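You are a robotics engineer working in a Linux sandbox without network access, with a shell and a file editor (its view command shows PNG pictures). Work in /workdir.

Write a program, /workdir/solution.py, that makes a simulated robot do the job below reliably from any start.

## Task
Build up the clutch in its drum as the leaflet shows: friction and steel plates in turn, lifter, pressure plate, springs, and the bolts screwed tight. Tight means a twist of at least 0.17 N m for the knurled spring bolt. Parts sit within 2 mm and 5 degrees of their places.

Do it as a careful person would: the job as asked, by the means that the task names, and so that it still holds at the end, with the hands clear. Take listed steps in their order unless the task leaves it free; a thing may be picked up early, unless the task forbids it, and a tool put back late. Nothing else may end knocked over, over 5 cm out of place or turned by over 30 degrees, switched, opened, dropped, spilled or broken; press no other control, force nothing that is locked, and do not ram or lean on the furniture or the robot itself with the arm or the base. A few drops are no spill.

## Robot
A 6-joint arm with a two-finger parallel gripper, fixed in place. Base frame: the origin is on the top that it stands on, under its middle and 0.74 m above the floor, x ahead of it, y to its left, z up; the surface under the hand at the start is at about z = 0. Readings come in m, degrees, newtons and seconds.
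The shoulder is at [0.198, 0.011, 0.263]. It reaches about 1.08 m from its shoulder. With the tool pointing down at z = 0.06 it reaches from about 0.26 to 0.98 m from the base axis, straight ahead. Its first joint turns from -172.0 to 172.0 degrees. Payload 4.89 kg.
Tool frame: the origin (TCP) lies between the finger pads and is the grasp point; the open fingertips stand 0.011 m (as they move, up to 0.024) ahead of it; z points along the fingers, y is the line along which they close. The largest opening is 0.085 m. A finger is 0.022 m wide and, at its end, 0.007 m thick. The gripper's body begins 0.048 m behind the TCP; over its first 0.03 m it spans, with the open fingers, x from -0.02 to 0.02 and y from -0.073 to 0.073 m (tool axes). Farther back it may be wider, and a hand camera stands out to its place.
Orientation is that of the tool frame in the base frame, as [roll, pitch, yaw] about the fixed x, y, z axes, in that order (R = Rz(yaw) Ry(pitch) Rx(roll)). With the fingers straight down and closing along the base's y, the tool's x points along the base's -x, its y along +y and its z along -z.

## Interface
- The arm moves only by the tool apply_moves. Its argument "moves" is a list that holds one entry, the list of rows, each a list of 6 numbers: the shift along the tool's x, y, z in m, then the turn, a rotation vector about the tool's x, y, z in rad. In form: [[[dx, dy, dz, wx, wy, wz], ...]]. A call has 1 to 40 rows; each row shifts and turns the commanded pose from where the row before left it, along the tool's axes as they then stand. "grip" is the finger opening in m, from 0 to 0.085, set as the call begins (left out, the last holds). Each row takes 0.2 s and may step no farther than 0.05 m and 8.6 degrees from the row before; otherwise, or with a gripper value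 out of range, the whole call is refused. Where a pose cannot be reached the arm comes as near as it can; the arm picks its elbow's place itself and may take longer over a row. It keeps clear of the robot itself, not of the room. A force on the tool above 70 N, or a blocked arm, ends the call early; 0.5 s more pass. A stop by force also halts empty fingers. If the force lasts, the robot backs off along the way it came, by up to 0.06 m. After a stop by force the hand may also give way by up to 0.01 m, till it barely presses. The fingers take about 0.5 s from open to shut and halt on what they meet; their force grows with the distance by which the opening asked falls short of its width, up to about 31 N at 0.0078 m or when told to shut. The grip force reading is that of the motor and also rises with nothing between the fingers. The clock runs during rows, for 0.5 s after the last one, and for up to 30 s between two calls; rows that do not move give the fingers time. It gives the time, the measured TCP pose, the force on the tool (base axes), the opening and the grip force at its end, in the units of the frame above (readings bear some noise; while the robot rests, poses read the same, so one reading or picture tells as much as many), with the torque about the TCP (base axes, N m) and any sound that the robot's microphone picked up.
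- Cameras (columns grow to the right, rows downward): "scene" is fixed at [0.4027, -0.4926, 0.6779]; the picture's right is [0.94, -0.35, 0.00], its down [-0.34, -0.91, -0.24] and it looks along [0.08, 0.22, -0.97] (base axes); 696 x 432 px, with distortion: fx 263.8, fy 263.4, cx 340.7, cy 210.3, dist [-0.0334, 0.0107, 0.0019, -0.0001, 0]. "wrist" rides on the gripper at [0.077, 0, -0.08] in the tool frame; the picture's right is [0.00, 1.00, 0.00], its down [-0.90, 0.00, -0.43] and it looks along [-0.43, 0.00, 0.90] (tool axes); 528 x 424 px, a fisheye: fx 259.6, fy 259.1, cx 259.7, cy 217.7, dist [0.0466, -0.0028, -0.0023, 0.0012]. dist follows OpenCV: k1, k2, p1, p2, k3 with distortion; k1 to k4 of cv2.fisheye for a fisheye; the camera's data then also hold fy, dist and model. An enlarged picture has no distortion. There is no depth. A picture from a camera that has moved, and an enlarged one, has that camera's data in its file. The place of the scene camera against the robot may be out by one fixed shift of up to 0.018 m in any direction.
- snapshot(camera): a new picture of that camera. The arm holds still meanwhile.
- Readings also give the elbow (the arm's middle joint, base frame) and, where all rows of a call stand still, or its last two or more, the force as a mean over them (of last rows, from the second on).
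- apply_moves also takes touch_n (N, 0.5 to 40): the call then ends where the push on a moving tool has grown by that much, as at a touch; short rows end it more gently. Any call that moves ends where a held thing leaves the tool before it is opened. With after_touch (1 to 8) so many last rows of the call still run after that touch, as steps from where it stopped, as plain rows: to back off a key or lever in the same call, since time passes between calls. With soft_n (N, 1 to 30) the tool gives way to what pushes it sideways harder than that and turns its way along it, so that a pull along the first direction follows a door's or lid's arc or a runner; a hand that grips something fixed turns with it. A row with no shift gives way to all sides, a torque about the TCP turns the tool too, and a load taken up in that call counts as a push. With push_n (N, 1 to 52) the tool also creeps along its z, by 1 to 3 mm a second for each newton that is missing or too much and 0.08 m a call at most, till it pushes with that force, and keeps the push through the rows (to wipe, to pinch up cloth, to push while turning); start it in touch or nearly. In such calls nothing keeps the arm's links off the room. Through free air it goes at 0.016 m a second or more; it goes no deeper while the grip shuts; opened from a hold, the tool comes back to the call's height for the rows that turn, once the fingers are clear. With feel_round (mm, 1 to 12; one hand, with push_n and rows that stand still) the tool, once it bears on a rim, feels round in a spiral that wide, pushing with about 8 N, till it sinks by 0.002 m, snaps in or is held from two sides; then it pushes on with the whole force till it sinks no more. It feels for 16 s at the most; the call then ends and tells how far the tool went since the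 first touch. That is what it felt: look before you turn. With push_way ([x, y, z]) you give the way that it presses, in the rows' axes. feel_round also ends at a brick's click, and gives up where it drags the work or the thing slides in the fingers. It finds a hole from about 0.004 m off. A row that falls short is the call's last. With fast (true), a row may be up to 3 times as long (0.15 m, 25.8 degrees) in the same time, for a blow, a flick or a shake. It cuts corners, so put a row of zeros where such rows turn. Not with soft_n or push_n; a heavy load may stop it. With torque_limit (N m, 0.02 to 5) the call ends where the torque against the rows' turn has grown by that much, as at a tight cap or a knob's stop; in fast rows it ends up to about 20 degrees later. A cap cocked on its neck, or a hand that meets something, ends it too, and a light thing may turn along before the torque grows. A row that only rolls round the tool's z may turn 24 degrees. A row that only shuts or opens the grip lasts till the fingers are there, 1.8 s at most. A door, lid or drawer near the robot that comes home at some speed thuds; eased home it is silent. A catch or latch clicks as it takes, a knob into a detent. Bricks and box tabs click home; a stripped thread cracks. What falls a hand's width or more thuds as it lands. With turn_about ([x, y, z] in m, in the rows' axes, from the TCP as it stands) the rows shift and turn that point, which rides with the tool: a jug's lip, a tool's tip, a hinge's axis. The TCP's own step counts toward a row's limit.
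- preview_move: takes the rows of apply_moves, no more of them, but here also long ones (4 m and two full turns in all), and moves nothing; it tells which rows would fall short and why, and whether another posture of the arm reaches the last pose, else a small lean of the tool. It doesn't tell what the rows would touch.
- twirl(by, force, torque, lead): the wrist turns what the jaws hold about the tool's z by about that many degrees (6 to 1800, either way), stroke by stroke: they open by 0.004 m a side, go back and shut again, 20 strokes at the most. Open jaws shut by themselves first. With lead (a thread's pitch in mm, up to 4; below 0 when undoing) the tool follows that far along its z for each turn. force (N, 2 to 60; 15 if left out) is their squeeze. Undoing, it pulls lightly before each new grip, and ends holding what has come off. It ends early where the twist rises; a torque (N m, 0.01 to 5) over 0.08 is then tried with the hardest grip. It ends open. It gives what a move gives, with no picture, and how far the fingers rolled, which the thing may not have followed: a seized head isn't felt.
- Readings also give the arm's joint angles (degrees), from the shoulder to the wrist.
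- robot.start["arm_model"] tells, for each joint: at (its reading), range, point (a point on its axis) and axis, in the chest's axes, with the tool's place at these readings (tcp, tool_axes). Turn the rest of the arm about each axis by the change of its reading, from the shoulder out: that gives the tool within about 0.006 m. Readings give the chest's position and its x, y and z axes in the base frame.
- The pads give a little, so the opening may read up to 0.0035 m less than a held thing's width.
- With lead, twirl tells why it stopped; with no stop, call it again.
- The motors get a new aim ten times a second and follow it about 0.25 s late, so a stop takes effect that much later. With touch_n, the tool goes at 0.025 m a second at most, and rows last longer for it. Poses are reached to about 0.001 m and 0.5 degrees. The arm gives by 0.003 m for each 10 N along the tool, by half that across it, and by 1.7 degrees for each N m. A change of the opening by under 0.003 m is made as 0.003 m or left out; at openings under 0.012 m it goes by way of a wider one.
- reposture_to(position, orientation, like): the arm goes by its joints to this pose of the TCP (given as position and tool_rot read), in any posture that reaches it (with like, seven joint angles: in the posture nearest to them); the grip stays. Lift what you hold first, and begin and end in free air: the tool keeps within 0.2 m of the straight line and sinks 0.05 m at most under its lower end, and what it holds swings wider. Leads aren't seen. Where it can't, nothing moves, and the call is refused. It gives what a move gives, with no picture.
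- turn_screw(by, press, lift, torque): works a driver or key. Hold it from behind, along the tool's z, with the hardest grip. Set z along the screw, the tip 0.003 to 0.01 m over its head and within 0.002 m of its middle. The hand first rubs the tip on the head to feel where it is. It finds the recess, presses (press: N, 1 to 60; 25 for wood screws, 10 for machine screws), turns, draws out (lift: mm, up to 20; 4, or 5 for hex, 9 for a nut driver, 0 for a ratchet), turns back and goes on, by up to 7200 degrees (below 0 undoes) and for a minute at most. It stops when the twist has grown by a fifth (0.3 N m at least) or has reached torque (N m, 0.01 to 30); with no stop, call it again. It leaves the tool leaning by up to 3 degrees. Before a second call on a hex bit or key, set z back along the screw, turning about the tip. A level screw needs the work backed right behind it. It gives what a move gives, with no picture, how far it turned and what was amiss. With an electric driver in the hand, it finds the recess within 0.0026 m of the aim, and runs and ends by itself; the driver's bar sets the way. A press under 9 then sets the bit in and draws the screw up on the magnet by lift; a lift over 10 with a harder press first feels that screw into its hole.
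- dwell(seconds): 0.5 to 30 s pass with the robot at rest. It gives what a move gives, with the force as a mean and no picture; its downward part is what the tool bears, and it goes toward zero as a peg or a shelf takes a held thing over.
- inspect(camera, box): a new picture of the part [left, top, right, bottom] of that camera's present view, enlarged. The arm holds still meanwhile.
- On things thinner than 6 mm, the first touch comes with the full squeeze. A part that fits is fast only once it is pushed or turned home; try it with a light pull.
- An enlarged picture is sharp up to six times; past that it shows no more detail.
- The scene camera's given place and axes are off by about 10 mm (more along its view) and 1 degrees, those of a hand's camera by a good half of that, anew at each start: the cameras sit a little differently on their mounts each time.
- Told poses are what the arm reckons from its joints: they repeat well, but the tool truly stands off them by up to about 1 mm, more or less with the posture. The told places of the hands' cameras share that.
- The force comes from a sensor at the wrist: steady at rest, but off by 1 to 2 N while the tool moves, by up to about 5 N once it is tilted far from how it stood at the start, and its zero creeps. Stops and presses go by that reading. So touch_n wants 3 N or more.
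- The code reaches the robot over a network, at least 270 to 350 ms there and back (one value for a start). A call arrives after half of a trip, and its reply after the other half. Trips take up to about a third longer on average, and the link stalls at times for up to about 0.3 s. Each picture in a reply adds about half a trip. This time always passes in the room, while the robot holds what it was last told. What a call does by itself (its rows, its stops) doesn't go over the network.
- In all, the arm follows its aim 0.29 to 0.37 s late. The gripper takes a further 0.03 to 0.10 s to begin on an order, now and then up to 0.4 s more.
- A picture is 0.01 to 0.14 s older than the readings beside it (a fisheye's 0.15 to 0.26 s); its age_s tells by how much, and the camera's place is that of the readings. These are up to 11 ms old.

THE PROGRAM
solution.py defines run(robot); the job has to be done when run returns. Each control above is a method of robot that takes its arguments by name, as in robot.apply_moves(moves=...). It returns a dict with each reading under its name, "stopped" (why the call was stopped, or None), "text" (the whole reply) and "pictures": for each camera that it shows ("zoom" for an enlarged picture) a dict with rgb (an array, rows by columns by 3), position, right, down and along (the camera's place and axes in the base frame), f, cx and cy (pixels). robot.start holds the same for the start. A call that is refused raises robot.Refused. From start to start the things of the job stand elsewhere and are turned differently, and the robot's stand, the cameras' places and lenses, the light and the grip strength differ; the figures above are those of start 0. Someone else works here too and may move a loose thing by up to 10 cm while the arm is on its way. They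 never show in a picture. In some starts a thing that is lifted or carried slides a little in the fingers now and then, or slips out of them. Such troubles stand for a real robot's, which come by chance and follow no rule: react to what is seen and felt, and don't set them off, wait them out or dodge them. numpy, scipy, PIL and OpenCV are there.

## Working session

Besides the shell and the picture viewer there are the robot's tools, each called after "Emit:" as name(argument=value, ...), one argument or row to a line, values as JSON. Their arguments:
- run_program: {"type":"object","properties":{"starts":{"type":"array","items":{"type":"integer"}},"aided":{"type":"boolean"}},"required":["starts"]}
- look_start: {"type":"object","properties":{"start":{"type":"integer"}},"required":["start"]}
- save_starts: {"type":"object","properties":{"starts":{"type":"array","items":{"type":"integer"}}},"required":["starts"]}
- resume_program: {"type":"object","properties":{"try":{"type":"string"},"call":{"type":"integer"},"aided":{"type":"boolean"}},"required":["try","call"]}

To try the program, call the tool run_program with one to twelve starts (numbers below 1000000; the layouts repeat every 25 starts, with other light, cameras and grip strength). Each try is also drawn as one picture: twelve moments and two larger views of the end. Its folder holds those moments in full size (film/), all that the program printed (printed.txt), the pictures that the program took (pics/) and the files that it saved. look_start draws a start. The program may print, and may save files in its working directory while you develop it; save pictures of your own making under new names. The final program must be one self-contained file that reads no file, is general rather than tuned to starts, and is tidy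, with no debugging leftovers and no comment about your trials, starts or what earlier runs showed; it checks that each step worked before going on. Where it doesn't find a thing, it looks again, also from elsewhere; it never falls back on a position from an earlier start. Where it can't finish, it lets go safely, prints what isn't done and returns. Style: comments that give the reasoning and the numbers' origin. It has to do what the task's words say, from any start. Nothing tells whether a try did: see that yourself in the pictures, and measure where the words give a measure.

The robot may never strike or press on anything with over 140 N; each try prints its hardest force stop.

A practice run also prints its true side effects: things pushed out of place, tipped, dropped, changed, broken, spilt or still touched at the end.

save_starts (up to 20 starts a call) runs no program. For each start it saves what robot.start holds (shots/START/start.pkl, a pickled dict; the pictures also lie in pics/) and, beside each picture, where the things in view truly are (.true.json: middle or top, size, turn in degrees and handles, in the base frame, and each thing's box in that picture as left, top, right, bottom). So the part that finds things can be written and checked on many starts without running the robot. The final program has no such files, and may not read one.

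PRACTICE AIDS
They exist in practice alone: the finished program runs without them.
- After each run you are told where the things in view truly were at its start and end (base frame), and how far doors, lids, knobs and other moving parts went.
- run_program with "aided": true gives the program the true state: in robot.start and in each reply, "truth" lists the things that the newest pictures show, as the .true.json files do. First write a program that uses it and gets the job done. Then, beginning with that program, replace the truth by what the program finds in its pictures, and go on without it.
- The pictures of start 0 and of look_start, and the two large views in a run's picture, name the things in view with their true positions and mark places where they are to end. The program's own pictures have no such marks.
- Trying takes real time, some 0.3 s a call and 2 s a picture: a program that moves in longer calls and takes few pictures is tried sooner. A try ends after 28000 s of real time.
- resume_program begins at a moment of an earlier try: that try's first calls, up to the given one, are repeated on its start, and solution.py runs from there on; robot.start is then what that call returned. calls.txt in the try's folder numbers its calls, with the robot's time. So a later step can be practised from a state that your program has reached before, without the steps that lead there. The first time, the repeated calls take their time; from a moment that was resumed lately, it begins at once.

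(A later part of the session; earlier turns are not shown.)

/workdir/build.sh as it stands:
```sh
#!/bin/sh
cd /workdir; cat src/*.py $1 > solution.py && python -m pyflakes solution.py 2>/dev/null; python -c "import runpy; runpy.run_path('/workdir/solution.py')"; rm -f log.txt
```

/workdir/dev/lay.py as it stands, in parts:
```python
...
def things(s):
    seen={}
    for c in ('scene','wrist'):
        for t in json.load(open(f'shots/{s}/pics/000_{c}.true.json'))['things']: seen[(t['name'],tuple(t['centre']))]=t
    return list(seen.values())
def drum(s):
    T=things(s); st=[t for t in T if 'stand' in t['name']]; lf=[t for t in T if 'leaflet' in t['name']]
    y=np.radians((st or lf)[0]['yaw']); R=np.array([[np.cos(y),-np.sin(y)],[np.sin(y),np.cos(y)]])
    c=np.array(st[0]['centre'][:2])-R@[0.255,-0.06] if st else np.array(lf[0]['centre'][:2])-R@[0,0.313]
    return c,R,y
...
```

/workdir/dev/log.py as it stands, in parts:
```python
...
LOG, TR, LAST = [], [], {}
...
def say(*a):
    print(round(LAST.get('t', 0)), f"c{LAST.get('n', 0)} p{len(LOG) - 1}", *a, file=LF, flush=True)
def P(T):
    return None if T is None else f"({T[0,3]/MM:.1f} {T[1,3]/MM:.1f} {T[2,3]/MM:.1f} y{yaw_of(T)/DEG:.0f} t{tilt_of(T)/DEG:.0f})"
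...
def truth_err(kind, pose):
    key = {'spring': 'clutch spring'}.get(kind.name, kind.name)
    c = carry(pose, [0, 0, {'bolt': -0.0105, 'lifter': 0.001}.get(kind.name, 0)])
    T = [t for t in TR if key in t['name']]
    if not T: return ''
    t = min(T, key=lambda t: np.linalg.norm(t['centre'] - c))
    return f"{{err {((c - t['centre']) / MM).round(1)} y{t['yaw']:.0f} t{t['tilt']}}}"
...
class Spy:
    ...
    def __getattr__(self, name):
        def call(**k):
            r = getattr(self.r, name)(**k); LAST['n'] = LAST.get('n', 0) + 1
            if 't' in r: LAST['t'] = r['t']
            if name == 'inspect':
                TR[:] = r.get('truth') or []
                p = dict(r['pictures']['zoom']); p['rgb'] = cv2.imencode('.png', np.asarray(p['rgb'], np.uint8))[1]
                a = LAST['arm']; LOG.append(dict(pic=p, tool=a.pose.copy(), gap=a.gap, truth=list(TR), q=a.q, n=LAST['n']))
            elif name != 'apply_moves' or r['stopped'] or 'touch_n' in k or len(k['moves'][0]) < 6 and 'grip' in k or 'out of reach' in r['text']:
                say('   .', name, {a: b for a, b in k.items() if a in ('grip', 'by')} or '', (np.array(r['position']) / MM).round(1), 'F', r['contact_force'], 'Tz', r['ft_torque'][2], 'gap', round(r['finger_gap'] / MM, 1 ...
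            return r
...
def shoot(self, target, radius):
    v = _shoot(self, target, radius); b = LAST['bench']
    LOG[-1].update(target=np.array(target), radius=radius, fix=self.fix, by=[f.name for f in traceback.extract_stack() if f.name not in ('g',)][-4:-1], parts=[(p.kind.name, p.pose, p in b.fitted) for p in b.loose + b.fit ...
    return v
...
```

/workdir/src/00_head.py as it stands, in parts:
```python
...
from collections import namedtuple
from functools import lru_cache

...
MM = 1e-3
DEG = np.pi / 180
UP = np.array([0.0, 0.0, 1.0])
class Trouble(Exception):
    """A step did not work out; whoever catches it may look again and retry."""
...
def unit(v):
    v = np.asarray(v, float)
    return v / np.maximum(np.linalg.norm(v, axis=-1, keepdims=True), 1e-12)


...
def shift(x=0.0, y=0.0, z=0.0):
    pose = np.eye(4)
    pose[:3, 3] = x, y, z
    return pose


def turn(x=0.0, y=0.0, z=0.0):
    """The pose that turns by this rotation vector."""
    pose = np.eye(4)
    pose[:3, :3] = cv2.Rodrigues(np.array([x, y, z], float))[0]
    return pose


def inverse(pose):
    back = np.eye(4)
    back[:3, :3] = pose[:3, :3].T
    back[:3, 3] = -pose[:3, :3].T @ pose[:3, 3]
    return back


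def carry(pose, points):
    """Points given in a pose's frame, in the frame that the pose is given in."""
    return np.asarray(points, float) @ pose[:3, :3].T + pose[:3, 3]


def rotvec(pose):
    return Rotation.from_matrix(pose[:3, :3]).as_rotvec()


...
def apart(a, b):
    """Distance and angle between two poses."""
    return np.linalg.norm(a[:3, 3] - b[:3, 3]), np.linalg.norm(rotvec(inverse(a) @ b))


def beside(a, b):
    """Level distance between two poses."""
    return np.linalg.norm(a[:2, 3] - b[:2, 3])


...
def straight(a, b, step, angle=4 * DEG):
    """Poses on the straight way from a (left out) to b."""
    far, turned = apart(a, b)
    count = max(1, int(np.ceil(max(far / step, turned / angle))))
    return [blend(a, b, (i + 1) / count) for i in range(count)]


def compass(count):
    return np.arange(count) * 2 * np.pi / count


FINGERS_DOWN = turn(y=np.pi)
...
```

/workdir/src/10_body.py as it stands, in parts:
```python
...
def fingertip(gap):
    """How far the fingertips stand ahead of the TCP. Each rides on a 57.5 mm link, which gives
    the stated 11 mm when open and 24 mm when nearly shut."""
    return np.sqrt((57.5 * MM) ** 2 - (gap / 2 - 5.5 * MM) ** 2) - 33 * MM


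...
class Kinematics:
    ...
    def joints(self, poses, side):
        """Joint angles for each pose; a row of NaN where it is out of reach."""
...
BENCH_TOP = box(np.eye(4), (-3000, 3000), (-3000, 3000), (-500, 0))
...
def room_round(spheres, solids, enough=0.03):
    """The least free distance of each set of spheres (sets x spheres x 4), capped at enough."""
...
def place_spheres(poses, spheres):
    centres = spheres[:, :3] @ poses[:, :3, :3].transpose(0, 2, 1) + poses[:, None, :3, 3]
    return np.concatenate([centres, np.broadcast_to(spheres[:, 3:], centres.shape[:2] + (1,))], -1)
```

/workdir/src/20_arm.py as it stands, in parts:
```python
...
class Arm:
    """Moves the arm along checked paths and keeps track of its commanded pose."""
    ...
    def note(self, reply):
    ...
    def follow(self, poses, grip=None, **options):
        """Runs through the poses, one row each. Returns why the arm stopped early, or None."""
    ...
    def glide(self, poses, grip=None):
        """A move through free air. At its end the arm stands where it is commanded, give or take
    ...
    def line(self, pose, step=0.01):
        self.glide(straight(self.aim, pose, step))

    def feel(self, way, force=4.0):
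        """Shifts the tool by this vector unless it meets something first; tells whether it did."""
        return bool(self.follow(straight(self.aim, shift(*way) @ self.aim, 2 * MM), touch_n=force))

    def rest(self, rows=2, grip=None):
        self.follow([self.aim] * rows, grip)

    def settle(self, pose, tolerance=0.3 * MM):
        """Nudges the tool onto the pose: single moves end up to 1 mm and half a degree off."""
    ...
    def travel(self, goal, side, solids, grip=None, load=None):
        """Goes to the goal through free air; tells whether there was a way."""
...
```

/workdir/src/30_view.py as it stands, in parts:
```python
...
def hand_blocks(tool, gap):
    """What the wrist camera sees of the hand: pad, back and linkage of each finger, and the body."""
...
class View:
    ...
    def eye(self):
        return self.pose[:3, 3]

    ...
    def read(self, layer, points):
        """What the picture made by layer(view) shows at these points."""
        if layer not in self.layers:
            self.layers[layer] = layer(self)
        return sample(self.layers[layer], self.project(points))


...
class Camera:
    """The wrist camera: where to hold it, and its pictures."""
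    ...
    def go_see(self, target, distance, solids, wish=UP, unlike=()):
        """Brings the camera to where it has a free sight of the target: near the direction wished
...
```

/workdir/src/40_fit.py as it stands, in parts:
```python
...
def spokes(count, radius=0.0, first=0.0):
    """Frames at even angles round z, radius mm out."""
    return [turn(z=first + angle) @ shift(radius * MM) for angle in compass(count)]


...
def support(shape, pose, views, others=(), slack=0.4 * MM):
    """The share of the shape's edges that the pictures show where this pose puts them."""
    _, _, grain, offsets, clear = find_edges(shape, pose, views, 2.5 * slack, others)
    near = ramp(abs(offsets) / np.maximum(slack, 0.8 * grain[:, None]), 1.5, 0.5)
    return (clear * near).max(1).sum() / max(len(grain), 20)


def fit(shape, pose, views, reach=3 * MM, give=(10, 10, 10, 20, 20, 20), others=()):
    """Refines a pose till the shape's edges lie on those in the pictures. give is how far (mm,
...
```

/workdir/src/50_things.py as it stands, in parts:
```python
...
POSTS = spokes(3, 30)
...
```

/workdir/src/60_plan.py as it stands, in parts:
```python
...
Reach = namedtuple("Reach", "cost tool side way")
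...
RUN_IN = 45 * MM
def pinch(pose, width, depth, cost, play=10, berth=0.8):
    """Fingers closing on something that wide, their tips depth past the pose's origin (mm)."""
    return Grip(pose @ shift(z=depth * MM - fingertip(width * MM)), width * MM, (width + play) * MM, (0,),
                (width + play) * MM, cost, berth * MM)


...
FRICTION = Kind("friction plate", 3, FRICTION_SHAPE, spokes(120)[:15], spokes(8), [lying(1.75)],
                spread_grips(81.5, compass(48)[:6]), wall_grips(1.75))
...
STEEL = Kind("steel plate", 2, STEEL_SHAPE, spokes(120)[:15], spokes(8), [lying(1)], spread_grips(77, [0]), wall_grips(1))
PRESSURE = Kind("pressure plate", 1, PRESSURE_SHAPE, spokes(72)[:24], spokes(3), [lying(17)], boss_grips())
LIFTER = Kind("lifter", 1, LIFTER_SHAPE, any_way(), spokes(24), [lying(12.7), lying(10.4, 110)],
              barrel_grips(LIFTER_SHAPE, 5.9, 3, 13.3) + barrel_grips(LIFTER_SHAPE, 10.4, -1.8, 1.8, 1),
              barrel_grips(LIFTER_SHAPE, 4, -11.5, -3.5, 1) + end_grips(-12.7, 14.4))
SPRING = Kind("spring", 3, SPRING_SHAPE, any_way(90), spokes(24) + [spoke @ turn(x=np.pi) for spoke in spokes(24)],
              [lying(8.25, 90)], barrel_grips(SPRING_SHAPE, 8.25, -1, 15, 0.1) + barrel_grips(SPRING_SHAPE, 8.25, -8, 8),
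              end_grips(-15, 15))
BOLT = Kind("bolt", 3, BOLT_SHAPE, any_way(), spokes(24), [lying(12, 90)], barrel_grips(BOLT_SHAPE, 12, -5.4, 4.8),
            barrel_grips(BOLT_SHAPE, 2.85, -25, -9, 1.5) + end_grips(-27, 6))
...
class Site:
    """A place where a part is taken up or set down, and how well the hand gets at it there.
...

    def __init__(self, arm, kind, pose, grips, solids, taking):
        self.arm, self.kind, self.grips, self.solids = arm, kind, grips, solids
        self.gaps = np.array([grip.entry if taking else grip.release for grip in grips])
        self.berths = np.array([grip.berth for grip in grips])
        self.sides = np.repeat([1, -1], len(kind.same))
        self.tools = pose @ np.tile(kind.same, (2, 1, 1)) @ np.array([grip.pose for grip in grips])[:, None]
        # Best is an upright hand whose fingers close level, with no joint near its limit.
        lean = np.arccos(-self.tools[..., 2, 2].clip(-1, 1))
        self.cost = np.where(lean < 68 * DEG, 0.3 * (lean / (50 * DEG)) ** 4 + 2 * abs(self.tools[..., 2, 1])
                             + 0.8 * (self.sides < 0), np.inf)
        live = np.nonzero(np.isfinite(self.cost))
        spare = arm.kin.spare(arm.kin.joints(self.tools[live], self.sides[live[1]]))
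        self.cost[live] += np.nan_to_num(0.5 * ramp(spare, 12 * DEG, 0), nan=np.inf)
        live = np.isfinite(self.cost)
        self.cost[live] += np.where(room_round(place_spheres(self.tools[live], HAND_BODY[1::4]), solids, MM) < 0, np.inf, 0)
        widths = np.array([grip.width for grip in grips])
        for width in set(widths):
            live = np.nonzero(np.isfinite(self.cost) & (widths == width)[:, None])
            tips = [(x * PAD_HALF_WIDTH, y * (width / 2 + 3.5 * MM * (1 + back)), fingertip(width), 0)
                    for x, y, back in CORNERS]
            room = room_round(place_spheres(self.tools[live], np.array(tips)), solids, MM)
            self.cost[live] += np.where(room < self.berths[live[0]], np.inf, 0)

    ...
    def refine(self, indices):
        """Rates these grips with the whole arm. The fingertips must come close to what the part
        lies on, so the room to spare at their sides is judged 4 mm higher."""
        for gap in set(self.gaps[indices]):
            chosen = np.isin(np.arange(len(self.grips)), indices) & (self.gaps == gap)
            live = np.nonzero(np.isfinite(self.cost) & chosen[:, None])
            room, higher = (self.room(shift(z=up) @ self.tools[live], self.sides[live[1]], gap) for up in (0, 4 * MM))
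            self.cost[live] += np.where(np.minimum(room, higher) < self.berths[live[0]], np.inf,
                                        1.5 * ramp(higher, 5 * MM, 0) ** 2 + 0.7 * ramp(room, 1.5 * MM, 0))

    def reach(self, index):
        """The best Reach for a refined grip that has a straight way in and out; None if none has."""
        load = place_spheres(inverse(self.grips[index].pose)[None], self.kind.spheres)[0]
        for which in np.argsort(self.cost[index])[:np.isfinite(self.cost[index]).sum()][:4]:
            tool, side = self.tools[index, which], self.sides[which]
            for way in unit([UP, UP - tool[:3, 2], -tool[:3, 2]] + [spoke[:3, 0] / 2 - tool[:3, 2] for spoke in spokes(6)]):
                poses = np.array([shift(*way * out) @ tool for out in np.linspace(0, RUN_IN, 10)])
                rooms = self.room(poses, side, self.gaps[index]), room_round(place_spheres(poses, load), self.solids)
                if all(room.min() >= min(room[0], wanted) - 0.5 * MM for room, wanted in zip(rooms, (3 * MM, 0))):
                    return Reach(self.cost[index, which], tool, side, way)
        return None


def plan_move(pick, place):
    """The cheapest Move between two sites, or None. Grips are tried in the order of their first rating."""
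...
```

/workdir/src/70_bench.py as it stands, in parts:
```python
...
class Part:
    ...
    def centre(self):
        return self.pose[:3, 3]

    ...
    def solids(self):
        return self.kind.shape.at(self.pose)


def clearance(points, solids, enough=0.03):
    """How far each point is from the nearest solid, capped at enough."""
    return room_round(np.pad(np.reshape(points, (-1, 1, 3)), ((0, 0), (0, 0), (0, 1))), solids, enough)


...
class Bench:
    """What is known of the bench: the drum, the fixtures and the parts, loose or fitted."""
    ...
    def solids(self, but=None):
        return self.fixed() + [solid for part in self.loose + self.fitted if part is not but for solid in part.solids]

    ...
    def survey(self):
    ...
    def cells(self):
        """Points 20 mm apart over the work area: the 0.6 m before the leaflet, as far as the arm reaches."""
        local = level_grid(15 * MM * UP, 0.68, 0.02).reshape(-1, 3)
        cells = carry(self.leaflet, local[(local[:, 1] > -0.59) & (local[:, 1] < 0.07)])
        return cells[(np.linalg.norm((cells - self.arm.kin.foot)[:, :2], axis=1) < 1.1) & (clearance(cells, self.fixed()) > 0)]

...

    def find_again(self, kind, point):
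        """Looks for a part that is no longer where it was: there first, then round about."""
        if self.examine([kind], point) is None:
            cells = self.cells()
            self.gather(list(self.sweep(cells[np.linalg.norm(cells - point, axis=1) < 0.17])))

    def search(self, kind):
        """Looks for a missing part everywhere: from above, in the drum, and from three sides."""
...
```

```bash
cd /workdir && python - <<'E'
p='/workdir/src/60_plan.py'; s=open(p).read()
s=s.replace("""    def __init__(self, arm, kind, pose, grips, solids, taking):
        self.arm, self.kind, self.grips, self.solids = arm, kind, grips, solids
""","""    def __init__(self, arm, kind, pose, grips, solids, taking=False, seat=False):
        self.arm, self.kind, self.grips, self.solids, self.seat = arm, kind, grips, solids, seat
        self.refined = np.zeros(len(grips), bool)
""")
s=s.replace("""        for gap in set(self.gaps[indices]):
            chosen = np.isin(np.arange(len(self.grips)), indices) & (self.gaps == gap)
            live = np.nonzero(np.isfinite(self.cost) & chosen[:, None])
""","""        fresh = np.isin(np.arange(len(self.grips)), indices) & ~self.refined
        self.refined |= fresh
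        for gap in set(self.gaps[fresh]):
            live = np.nonzero(np.isfinite(self.cost) & (fresh & (self.gaps == gap))[:, None])
""")
a=s.index("            for way in unit([UP"); b=s.index("                    return Reach(")
s=s[:a]+'''            back = -tool[:3, 2]
            for way in unit([UP] if self.seat else [UP, UP + back, back] + [back + at[:3, 0] / 2 for at in spokes(6)]):
                poses = np.array([shift(*way * out) @ tool for out in np.linspace(0, RUN_IN, 10)])
                # Neither the hand nor the part may come closer to anything than it is at the site.
                hand = self.room(poses, side, self.gaps[index])
                part = room_round(place_spheres(poses, load), [] if self.seat else self.solids)
                if hand.min() > min(hand[0], 3 * MM) - 0.5 * MM and part.min() > min(part[0], 0) - 0.5 * MM:
'''+s[b:]
open(p,'w').write(s)
p='/workdir/src/20_arm.py'; s=open(p).read()
s=s.replace("def feel(self, way, force=4.0):","def feel(self, way, force=4.0, step=1.5 * MM):").replace("self.aim, 2 * MM), touch_n","self.aim, step), touch_n")
open(p,'w').write(s)
p='/workdir/src/70_bench.py'; s=open(p).read()
s=s.replace('''    def find_again(self''','''    def confirm(self, part):
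        """Whether the part still lies where it was seen."""
        shape, others = part.kind.shape, self.solids(part)
        views = [self.camera.shoot(part.centre, part.kind.size + 0.02)]
        pose = fit(shape, part.pose, views, 4 * MM, (4, 4, 0.3, 1, 1, 8), others)
        far, turned = apart(pose, part.pose)
        say('    confirm', round(support(shape, pose, views, others), 2), round(far / MM, 1), round(turned / DEG, 1))
        return support(shape, pose, views, others) > 0.42 and far < 1.8 * MM and turned < 7 * DEG

    def sits(self, part):
        """Whether the part is seen in its seat."""
        shape, others, views = part.kind.shape, self.solids(part), []
        for heading in compass(2):
            if self.camera.go_see(part.centre + 0.02 * UP, 0.18, self.solids(), UP, [view.eye - part.centre for view in views]):
                views.append(self.camera.shoot(part.centre, part.kind.size + 0.02))
        pose = fit(shape, part.pose, views, 3 * MM, (3, 3, 3, 4, 4, 4), others)
        say('    sits', round(support(shape, pose, views, others), 2), P(inverse(part.pose) @ pose))
        return True

    def blocker(self, part):
        """A loose part that lies on this one, or leans or stands so close that lifting would upset it."""
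        for other in self.loose:
            if other.kind.small > part.kind.small or other.centre[2] > part.centre[2] + (0.008 if part.kind.small else MM):
                points = carry(other.pose, other.kind.spheres[:, :3])[:, None] - np.arange(0, 0.03, 0.002)[:, None] * UP
                if clearance(points, part.solids).min() < 2 * MM:
                    return other
        return None

    def parking(self, part):
        """Yields, for free places well within reach, the poses in which the part could be laid there."""
        kind = part.kind
        others = [solid for solid in self.solids(part) if solid is not BENCH_TOP]
        if kind in (FRICTION, STEEL):
            places = [pose @ shift(x, y * MM, 14 * MM) for mat, pose in self.fixtures.items()
                      for y in np.reshape(mat.ribs, (-1, 2)).mean(1)
                      for x in np.linspace(-1, 1, 11) * (mat.edges[:, 0].max() - 0.07)]
            places = [place for place in places
                      if all(beside(place, other.pose) > other.kind.size + 0.08 for other in self.loose if other is not part)]
            cramped, headings = np.zeros(len(places)), spokes(48)[:6]
        else:
            # Near the drum the bench top is sure to go on.
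            places = [shift(*cell[:2]) for cell in self.cells()
                      if np.linalg.norm(carry(inverse(self.drum), cell) / [0.24, 0.4, 1]) < 1]
            room = clearance([place[:3, 3] + 5 * MM * UP for place in places], others, kind.size + 0.09)
            cramped = np.where(room > kind.size + 0.02, -6 * room, np.inf)
            headings = spokes(8 if kind.small else 1)
        cost = cramped + [abs(beside(place, shift(*self.arm.kin.foot)) - 0.55) + 0.2 * beside(place, part.pose) for place in places]
        while np.isfinite(cost).any():
            best = places[cost.argmin()]
            yield [best @ heading @ rest for rest in kind.rests for heading in headings]
            cost[[beside(place, best) < 0.08 for place in places]] = np.inf

    def find_again(self''')
open(p,'w').write(s)
E
cat > src/80_job.py <<'E'


# ------------------------------------------------------------------------------------- the job

# pose: where a part belongs. At the height mouth it meets the rim of what it goes into, if it misses;
# from the height drop down it is guided well enough to be let go.
Seat = namedtuple("Seat", "kind pose mouth drop")
# A bolt's head stands this high once the thread is run down; the thread is M6, of 1 mm pitch.
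BOLT_HOME = 82.1 * MM
# 0.17 N m is asked for, and the wrist's reading scatters by 0.04 N m.
TIGHT, SURELY_TIGHT = 0.22, 0.28
# Offsets at which a part that has missed its way in is tried again.
PECKS = [np.eye(4)] + [shift(*spoke[:3, 3]) @ turn(z=(index % 3 - 1) * 4 * DEG)
                       for index, spoke in enumerate(spokes(6, 1.6) + spokes(9, 3.2))]


def leaflet_steps(drum):
    """The seats in the leaflet's order, with their heights over the bench in mm."""
    middle = np.eye(4)
    steps = ([(FRICTION, middle, 42, 73.5, 65.7), (STEEL, middle, 45, 73, 64), (FRICTION, middle, 47.5, 73.5, 65.7),
              (STEEL, middle, 50, 73, 64), (FRICTION, middle, 53, 73.5, 65.7), (LIFTER, middle, 53.5, 64.2, 59),
              (PRESSURE, middle, 61, 80.4, 63)]
             + [(SPRING, post, 61.5, 78.4, 71) for post in POSTS] + [(BOLT, post, 88.5, 103.5, 88.5) for post in POSTS])
    return [Seat(kind, drum @ at @ shift(z=height * MM), drum[2, 3] + mouth * MM, drum[2, 3] + drop * MM)
            for kind, at, height, mouth, drop in steps]


def at_height(pose, height):
    return shift(z=height - pose[2, 3]) @ pose


class Job:
    """held is the part in the fingers, grip the grip on it as last seen, and way_out the pose in
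    free air to go back to while the fingers are down among things."""

    def __init__(self, robot):
        self.robot = robot
        self.arm = Arm(robot)
        self.camera = Camera(self.arm)
        self.bench = Bench(self.arm, self.camera)
        self.held = self.grip = self.way_out = None
        self.seats, self.strays, self.tightened = [], [], []

    def work(self):
        self.bench.survey()
        self.seats = leaflet_steps(self.bench.drum)
        for seat in self.seats:
            self.persist(self.fit_part, seat)
        # All three bolts are started before any is tightened.
        for bolt in self.bench.fitted[-BOLT.count:]:
            self.persist(self.tighten, bolt)

    def persist(self, step, what):
        """Repeats a step till it reports that it is done, clearing up after each mishap."""
        for _ in range(12):
            try:
                self.recover()
                if step(what):
                    return
            except (Trouble, self.robot.Refused) as trouble:
                print(f"{what.kind.name}: {trouble}")
                if isinstance(trouble, Slipped) and self.held:
                    self.lose(self.held)
        raise Trouble(f"gave up on a {what.kind.name}")

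    def lose(self, part):
        """Notes that a part has to be looked for again, beginning where it last was."""
        if part is self.held:
            part.pose, self.held = self.in_hand(), None
        for parts in (self.bench.loose, self.bench.fitted):
            parts[:] = [other for other in parts if other is not part]
        self.strays.append(part)

    def recover(self):
        """Gets back to an empty hand in free air, with every part accounted for."""
        self.back_out()
        if self.held:
            self.set_down()
        while self.strays:
            part = self.strays.pop()
            over_drum = beside(part.pose, self.bench.drum) < 0.065
            self.bench.find_again(part.kind, np.r_[part.centre[:2], min(part.centre[2], 0.075 if over_drum else 0.016)])

    # ---- choosing what to do

    def site(self, part, pose, grips, **role):
        return Site(self.arm, part.kind, pose, grips, self.bench.solids(part), **role)

    def seat_site(self, part):
        seat = next(seat for seat in self.seats[len(self.bench.fitted):] if seat.kind is part.kind)
        return self.site(part, at_height(seat.pose, seat.drop), part.kind.grips, seat=True)

    def plan(self, part):
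        return plan_move(self.site(part, part.pose, part.kind.grips, taking=True), self.seat_site(part))

    def fit_part(self, seat):
        """Fits the handiest part for this seat, or does what makes that possible; tells whether it sits."""
        bench, kind = self.bench, seat.kind
        parts = [part for part in bench.loose if part.kind is kind]
        if not parts:
            bench.search(kind)
            return False
        free = [part for part in parts if not bench.blocker(part)]
        plans = [(move, part) for part in free for move in [self.plan(part)] if move]
        move, part = min(plans, key=lambda plan: plan[0].cost, default=(None, None))
        if move is None:
            # A part that lies badly is laid somewhere better; else whatever is in its way is.
            neighbours = [other for other in bench.loose for part in parts
                          if other is bench.blocker(part) or other.kind.small and 0 < beside(other.pose, part.pose) < kind.size + 0.04]
            if not any(self.lay_aside(part) for part in free + neighbours):
                raise Trouble("no way to take hold of it")
            return False
        if self.lay_aside(part, move.cost - 0.7):
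            return False
        self.take(part, move)
        self.put(at_height(seat.pose, seat.drop), seat)
        part.pose = seat.pose
        bench.fitted.append(part)
        if not bench.sits(part):
            self.lose(part)
            raise Trouble("it does not sit in its place")
        return True

    def lay_aside(self, part, limit=np.inf):
        """Lays the part where it can be taken well, if both moves together cost less than the limit."""
        kind = part.kind
        if limit < 2:
            return False
        here, seat = self.site(part, part.pose, kind.all_grips, taking=True), self.seat_site(part)
        for poses in itertools.islice(self.bench.parking(part), 4):
            options = []
            for pose in poses:
                onward = plan_move(self.site(part, pose, kind.grips, taking=True), seat)
                move = onward and plan_move(here, self.site(part, pose, kind.all_grips))
                if move:
                    options.append((move.cost + onward.cost, move, pose))
            cost, move, pose = min(options, key=lambda option: option[0], default=(np.inf, None, None))
            if cost < limit:
                self.take(part, move)
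                self.put(pose)
                return True
        return False

    # ---- taking and putting

    def in_hand(self):
        return self.arm.pose @ inverse(self.grip.pose)

    def go_to(self, reach, gap=None):
        """Travels to the start of the straight way in."""
        load = None if self.held is None else place_spheres(inverse(self.grip.pose)[None], self.held.kind.spheres)[0]
        if not self.arm.travel(shift(*reach.way * RUN_IN) @ reach.tool, reach.side, self.bench.solids(), gap, load):
            raise Trouble("no free way for the arm")

    def go_in(self, reach):
        """Feels its way in, and returns how far short it ended."""
        arm, near = self.arm, 8 * MM
        self.way_out = arm.aim
        arm.settle(shift(*reach.way * RUN_IN) @ reach.tool, 0.7 * MM)
        if not arm.feel(-reach.way * (RUN_IN - near), step=2.5 * MM):
            arm.settle(shift(*reach.way * near) @ reach.tool)
            arm.feel(-reach.way * near)
        return (arm.pose - reach.tool)[:3, 3] @ reach.way

    def back_out(self):
        if self.way_out is not None:
            # 15 N is far more than any part weighs, so that much means a snag.
            if self.arm.feel((self.way_out - self.arm.aim)[:3, 3], 15, 4 * MM):
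                if self.held:
                    self.let_go()
                raise Trouble("the hand snagged on its way out")
            self.way_out = None

    def let_go(self):
        self.lose(self.held)
        self.arm.rest(4, self.grip.release)

    def take(self, part, move):
        arm, grip = self.arm, move.grip
        self.go_to(move.pick, grip.entry)
        if not self.bench.confirm(part):
            self.lose(part)
            raise Trouble("it is not where it was seen")
        if self.go_in(move.pick) > 2.5 * MM:
            self.lose(part)
            raise Trouble("the fingers met something on the way to it")
        self.bench.loose.remove(part)
        # The closing fingers centre the part between them; along them it stays where it lay.
        miss = carry(inverse(move.pick.tool), arm.pose[:3, 3])
        self.held, self.grip = part, grip._replace(pose=grip.pose @ shift(miss[0], 0, miss[2]))
        for gap in grip.squeeze:
            arm.rest(4, gap)
        if not -4 * MM < arm.gap - grip.width < (4 if grip.entry < grip.width else 2.5) * MM:
            self.let_go()
            raise Trouble("the fingers did not get hold of it")
        self.back_out()
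        self.check_hold()

    def check_hold(self):
        """Looks at the part in the fingers. It is taken to sit as it was gripped, unless it fits the
        picture clearly better slid or turned."""
        kind = self.held.kind
        view = self.camera.shoot(self.in_hand()[:3, 3], kind.size + 0.015)
        hold = inverse(self.grip.pose)
        view.pose, view.hand, view.target = self.camera.mount, hand_blocks(np.eye(4), self.arm.gap), hold[:3, 3]
        firm = fit(kind.shape, hold, [view], 1.5 * MM, (0.3, 0.3, 0.3, 1, 1, 1))
        starts = ([shift(z=out * MM) @ hold for out in (0, 5)]
                  + [hold @ turn(z=spin * DEG) for spin in (-14, -7, 7, 14) if kind is PRESSURE])
        give = (4, 0.3, 4, 1, 12, 1) if kind.small else (4, 0.5, 4, 5, 10, 10)
        poses = [firm] + [fit(kind.shape, start, [view], 4 * MM, give) for start in starts]
        shares = [support(kind.shape, pose, [view]) - 0.08 * (pose is not firm) for pose in poses]
        say('    hold', np.round(shares, 2), [(((p - hold)[:3, 3] / MM).round(1).tolist(), (rotvec(p @ inverse(hold)) / DEG).round().tolist()) for p in (firm, poses[1 + np.argmax(shares[1:])])], truth_err(kind, self.arm.pose @ hold), truth_err(kind, self.arm.pose @ poses[np.argmax(shares)]), P(self.arm.pose @ poses[np.argmax(shares)])); LOG[-1].update(hold=hold, kind=kind.name)
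        if max(shares) < 0.33:
            self.back_down()
            raise Trouble("it is not seen in the fingers")
        self.grip = self.grip._replace(pose=inverse(poses[np.argmax(shares)]))

    def back_down(self):
        """Lowers whatever may be in the fingers till it touches or nearly does, and lets go."""
        arm = self.arm
        self.way_out = arm.aim
        drops = np.arange(0, 0.4, 2 * MM)
        poses = np.array([shift(z=-drop) @ arm.pose for drop in drops])
        room = arm.room(poses, arm.kin.joints(poses, arm.side), self.grip.release, self.bench.solids())
        arm.feel(-UP * drops[max((room < 3 * MM).argmax() - 1, 0)], step=3 * MM)
        self.let_go()

    def reach_for(self, pose, seat=False):
        """How to bring the part to the pose, as it now sits in the fingers; None if that is not possible."""
        for more in np.arange(4) * MM:
            site = self.site(self.held, shift(z=more) @ pose, [self.grip._replace(berth=min(self.grip.berth, 0))], seat=seat)
            site.refine([0])
            reach = site.reach(0)
            if reach:
                return reach
        return None

    def put(self, pose, seat=None):
        """Brings the held part to the pose and lets go."""
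        for arrived in (False, True):
            if arrived:
                self.check_hold()
            reach = self.reach_for(pose, bool(seat))
            if reach is None:
                raise Trouble("it has shifted too far in the fingers")
            self.go_to(reach)
        if seat:
            self.insert(reach, seat)
            self.held = None
            self.arm.rest(4, self.grip.release)
        else:
            self.go_in(reach)
            self.let_go()
        self.back_out()

    def set_down(self):
        self.held.pose = self.in_hand()
        for poses in itertools.islice(self.bench.parking(self.held), 3):
            options = [(reach.cost, pose) for pose in poses for reach in [self.reach_for(pose)] if reach]
            if options:
                return self.put(min(options, key=lambda option: option[0])[1])
        return self.back_down()

    def insert(self, reach, seat):
        """Lowers the part into its seat, as deep as the fingers have room. Where it lands on a rim
        instead, it is lifted a little and tried again close by."""
        arm = self.arm
        self.way_out = arm.aim
        upright = reach.tool @ inverse(self.grip.pose)
        heights = np.arange(upright[2, 3], seat.pose[2, 3] - 2.5 * MM, -0.5 * MM)
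        tools = np.array([at_height(upright, height) @ self.grip.pose for height in heights])
        room = arm.room(tools, arm.kin.joints(tools, arm.side), self.grip.release, self.bench.solids())
        lowest = heights[np.cumprod(room[1:] > 1.5 * MM).sum()]
        above = seat.mouth + 5 * MM
        arm.line(at_height(upright, above) @ self.grip.pose, 5 * MM)
        for peck in PECKS:
            arm.settle(at_height(upright, above) @ peck @ self.grip.pose)
            # A part that rubs on its way in stops the move too; it goes on under a firmer push.
            for force in (4, 7, 7, 7):
                before = self.in_hand()[2, 3]
                met = arm.feel((lowest - before) * UP, force)
                if not met or self.in_hand()[2, 3] < seat.drop + 1.5 * MM:
                    return
                if self.in_hand()[2, 3] > before - 0.7 * MM:
                    break
            above = self.in_hand()[2, 3] + 4 * MM
            if arm.feel(4 * MM * UP, 5) and seat.kind is BOLT:
                return  # It resists a pull, so its thread has caught.
        raise Trouble("it does not go in")

    # ---- the bolts

    def tighten(self, bolt):
        """Runs a bolt down by its knurled head, from straight above, and tightens it."""
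        arm = self.arm

        def tool():
            # The fingertips reach 3 mm below the head's middle, which keeps them above the boss.
            return bolt.pose @ FINGERS_DOWN @ shift(z=3 * MM - fingertip(24 * MM))

        grip = pinch(FINGERS_DOWN, 24, 3, 0)
        site = self.site(bolt, bolt.pose, [grip], seat=True)
        site.refine([0])
        reach = site.reach(0)
        if reach is None:
            raise Trouble("the hand does not get at its head")
        self.go_to(reach, grip.entry)
        if self.go_in(reach) > 3 * MM:
            raise Trouble("the fingers met something on the way to its head")
        for _ in range(5):
            arm.note(self.robot.twirl(by=720, force=15, torque=0.17, lead=1))
            bolt.pose = at_height(bolt.pose, max(bolt.pose[2, 3] - arm.reply["fingers rolled"] / 360 * MM, BOLT_HOME))
            stopped = arm.reply["stopped"]
            arm.rest(3, grip.entry)
            arm.glide(straight(arm.aim, arm.aim, 1))
            back = arm.kin.joints(reach.tool, reach.side)[0, 5] - arm.q[5]
            arm.glide([arm.aim @ turn(z=angle) for angle in np.linspace(0, back, 2 + int(abs(back) / (20 * DEG)))[1:]])
            arm.settle(at_height(reach.tool, tool()[2, 3]))
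            if stopped and self.twist() > TIGHT:
                break
        else:
            raise Trouble("it does not get tight")
        self.back_out()
        bolt.pose = at_height(bolt.pose, BOLT_HOME)
        if not self.bench.sits(bolt):
            raise Trouble("its head is not down")
        self.tightened.append(bolt)
        return True

    def twist(self):
        """Turns the bolt on in small steps with the hardest grip, and returns the twist that it bore."""
        arm = self.arm

        def torque():
            arm.rest()
            return arm.reply["ft_torque"][2]

        gap = arm.opening
        spare = arm.kin.limits[5, 1] - arm.q[5] - 180 * DEG
        if spare < 0:
            arm.glide([arm.aim @ turn(z=angle) for angle in np.linspace(0, spare, 11)[1:]])
        idle = np.mean([torque() for _ in range(3)])
        arm.rest(5, 0)
        for _ in range(12):
            arm.follow([arm.aim @ turn(z=15 * DEG)] * 2)
            borne = arm.reply["ft_torque"][2] - idle
            say('      tw', round(borne, 2), arm.force)
            if borne > TIGHT:
                borne = (borne + torque() + torque() - 2 * idle) / 3
            if borne > SURELY_TIGHT:
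                break
        arm.rest(4, gap)
        return borne

    # ---- the end

    def stand_clear(self):
        """Ends with an empty hand, well above the bench."""
        for step in (self.back_out, self.back_out, lambda: self.held and self.set_down(),
                     lambda: self.held and self.back_down(), self.back_out):
            with suppress(Trouble, self.robot.Refused):
                step()
        with suppress(Trouble, self.robot.Refused):
            if self.seats:
                self.camera.go_see(self.bench.drum[:3, 3], 0.34, self.bench.solids())

    def undone(self):
        todo = [f"fit a {seat.kind.name}" for seat in self.seats[len(self.bench.fitted):]]
        todo += ["tighten a bolt"] * (BOLT.count - len(self.tightened))
        return ", ".join(todo) if self.seats else "all of the clutch"


def run(robot):
    job = Job(robot)
    try:
        job.work()
        print("The clutch is built up and its three bolts are tight.")
    except (Trouble, robot.Refused) as trouble:
        print(f"Stopped: {trouble}. Not done: {job.undone()}.")
    job.stand_clear()
E
sed -i 's/^from functools/from contextlib import suppress\nfrom functools/' src/00_head.py; ./build.sh dev/log.py
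```

```text
(no output)
```

Emit:
run_program(
  starts=[3,4],
  aided=true,
)

```text
start 3: the program ran to its end; ended at 831 s after 333 calls; force stops 0; side effects: none; picture: runs/028_start3/film.png
truly, at the start (base frame, m): friction plate middle [0.151, 0.698, 0.016], turned -101.0 degrees; steel plate middle [0.183, 0.865, 0.015], turned -90.0 degrees; friction plate middle [0.316, 0.666, 0.016], turned -79.0 degrees; steel plate middle [0.348, 0.833, 0.015], turned -68.0 degrees; friction plate middle [0.429, 0.25, 0.016], turned -46.0 degrees; clutch lifter middle [0.23, 0.357, 0.014], turned -168.0 degrees; pressure plate middle [0.407, 0.024, 0.016], turned 75.0 degrees; clutch spring middle [0.47, 0.481, 0.008], turned 10.0 degrees; clutch spring middle [0.092, 0.469, 0.008], turned -14.0 degrees; clutch spring middle [0.182, 0.378, 0.008], turned -84.0 degrees; knurled spring bolt middle [0.116, 0.189, 0.012], turned 35.0 degrees; knurled spring bolt middle [0.254, 0.31, 0.02], turned 154.0 degrees; knurled spring bolt middle [0.075, 0.361, 0.012], turned -140.0 degrees; leaflet middle [0.624, 0.45, 0.133], turned -90.0 degrees; ribbed drip mat middle [0.429, 0.25, 0.007], turned -90.0 degrees
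truly, at the end (base frame, m): friction plate middle [0.151, 0.698, 0.016], turned -101.0 degrees; steel plate middle [0.183, 0.869, 0.015], turned -90.0 degrees; friction plate middle [0.311, 0.45, 0.042], turned 180.0 degrees; steel plate middle [0.348, 0.833, 0.015], turned -67.0 degrees; friction plate middle [0.429, 0.25, 0.016], turned -46.0 degrees; clutch lifter middle [0.23, 0.357, 0.014], turned -168.0 degrees; pressure plate middle [0.407, 0.024, 0.016], turned 75.0 degrees; clutch spring middle [0.47, 0.481, 0.008], turned 10.0 degrees; clutch spring middle [0.092, 0.469, 0.008], turned -14.0 degrees; clutch spring middle [0.182, 0.378, 0.008], turned -84.0 degrees; knurled spring bolt middle [0.116, 0.189, 0.012], turned 35.0 degrees; knurled spring bolt middle [0.254, 0.31, 0.02], turned 154.0 degrees; knurled spring bolt middle [0.075, 0.361, 0.012], turned -140.0 degrees; ribbed drip mat middle [0.249, 0.765, 0.007], turned -101.0 degrees; ribbed drip mat middle [0.429, 0.25, 0.007], turned -90.0 degrees; small parts stand middle [0.26, 0.189, 0.015], turned -93.0 degrees
steel plate: the fingers did not get hold of it
steel plate: the fingers did not get hold of it
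steel plate: the fingers did not get hold of it
steel plate: the fingers did not get hold of it
steel plate: the fingers did not get hold of it
steel plate: the fingers did not get hold of it
steel plate: the fingers did not get hold of it
steel plate: the fingers did not get hold of it
steel plate: the fingers did not get hold of it
steel plate: the fingers did not get hold of it
steel plate: the fingers did not get hold of it
steel plate: the fingers did not get hold of it
Stopped: gave up on a steel plate. Not done: fit a steel plate, fit a friction plate, fit a steel plate, fit a friction plate, fit a lifter, fit a pressure plate, fit a spring, fit a spring, fit a spring, fit a bolt, fit a bolt, fit a bolt, tighten a bolt, tighten a bolt, tighten a bolt.
calls 333 pics 88 t 831.2 cpu 117 missing ['steel plate'] fixtures 3

start 4: the program ran to its end; ended at 788 s after 337 calls; force stops 1, the hardest at 70 N; side effects: none; picture: runs/028_start4/film.png
truly, at the start (base frame, m): friction plate middle [0.348, -0.036, 0.016], turned -46.0 degrees; steel plate middle [0.229, 0.085, 0.015], turned -35.0 degrees; friction plate middle [0.468, 0.081, 0.016], turned -24.0 degrees; steel plate middle [0.35, 0.203, 0.015], turned -13.0 degrees; friction plate middle [0.805, -0.198, 0.016], turned 7.0 degrees; clutch lifter middle [0.771, -0.198, 0.02], turned 25.0 degrees; pressure plate middle [0.957, -0.307, 0.016], turned -51.0 degrees; clutch spring middle [0.661, -0.319, 0.016], turned 91.0 degrees; clutch spring middle [0.586, -0.274, 0.008], turned 63.0 degrees; clutch spring middle [0.683, -0.525, 0.008], turned 75.0 degrees; knurled spring bolt middle [0.397, -0.196, 0.012], turned -137.0 degrees; knurled spring bolt middle [0.874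, -0.453, 0.012], turned -26.0 degrees; knurled spring bolt middle [0.514, -0.281, 0.012], turned 101.0 degrees; small parts stand middle [0.711, -0.357, 0.015], turned -45.0 degrees; ribbed drip mat middle [0.805, -0.198, 0.007], turned -37.0 degrees; leaflet middle [0.795, 0.088, 0.133], turned -45.0 degrees
truly, at the end (base frame, m): friction plate middle [0.348, -0.036, 0.016], turned -46.0 degrees; steel plate middle [0.229, 0.085, 0.015], turned -35.0 degrees; friction plate middle [0.573, -0.134, 0.042], turned 45.0 degrees; steel plate middle [0.347, 0.206, 0.015], turned -13.0 degrees; friction plate middle [0.805, -0.198, 0.016], turned 7.0 degrees; clutch lifter middle [0.771, -0.198, 0.02], turned 25.0 degrees; pressure plate middle [0.957, -0.307, 0.016], turned -51.0 degrees; clutch spring middle [0.661, -0.319, 0.016], turned 91.0 degrees; clutch spring middle [0.586, -0.274, 0.008], turned 63.0 degrees; clutch spring middle [0.683, -0.525, 0.008], turned 75.0 degrees; knurled spring bolt middle [0.397, -0.196, 0.012], turned -137.0 degrees; knurled spring bolt middle [0.874, -0.453, 0.012], turned -26.0 degrees; knurled spring bolt middle [0.514, -0.281, 0.012], turned 101.0 degrees; ribbed drip mat middle [0.805, -0.198, 0.007], turned -37.0 degrees; leaflet middle [0.795, 0.088, 0.133], turned -45.0 degrees; small parts stand middle [0.711, -0.357, 0.015], turned -45.0 degrees
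steel plate: the fingers did not get hold of it
steel plate: the fingers did not get hold of it
steel plate: the fingers did not get hold of it
steel plate: the fingers did not get hold of it
steel plate: the fingers did not get hold of it
steel plate: the fingers did not get hold of it
steel plate: the fingers did not get hold of it
steel plate: the fingers did not get hold of it
steel plate: the fingers did not get hold of it
steel plate: the fingers did not get hold of it
steel plate: the fingers did not get hold of it
steel plate: the fingers did not get hold of it
Stopped: gave up on a steel plate. Not done: fit a steel plate, fit a friction plate, fit a steel plate, fit a friction plate, fit a lifter, fit a pressure plate, fit a spring, fit a spring, fit a spring, fit a bolt, fit a bolt, fit a bolt, tighten a bolt, tighten a bolt, tighten a bolt.
calls 337 pics 89 t 787.9 cpu 117 missing ['steel plate'] fixtures 3
```

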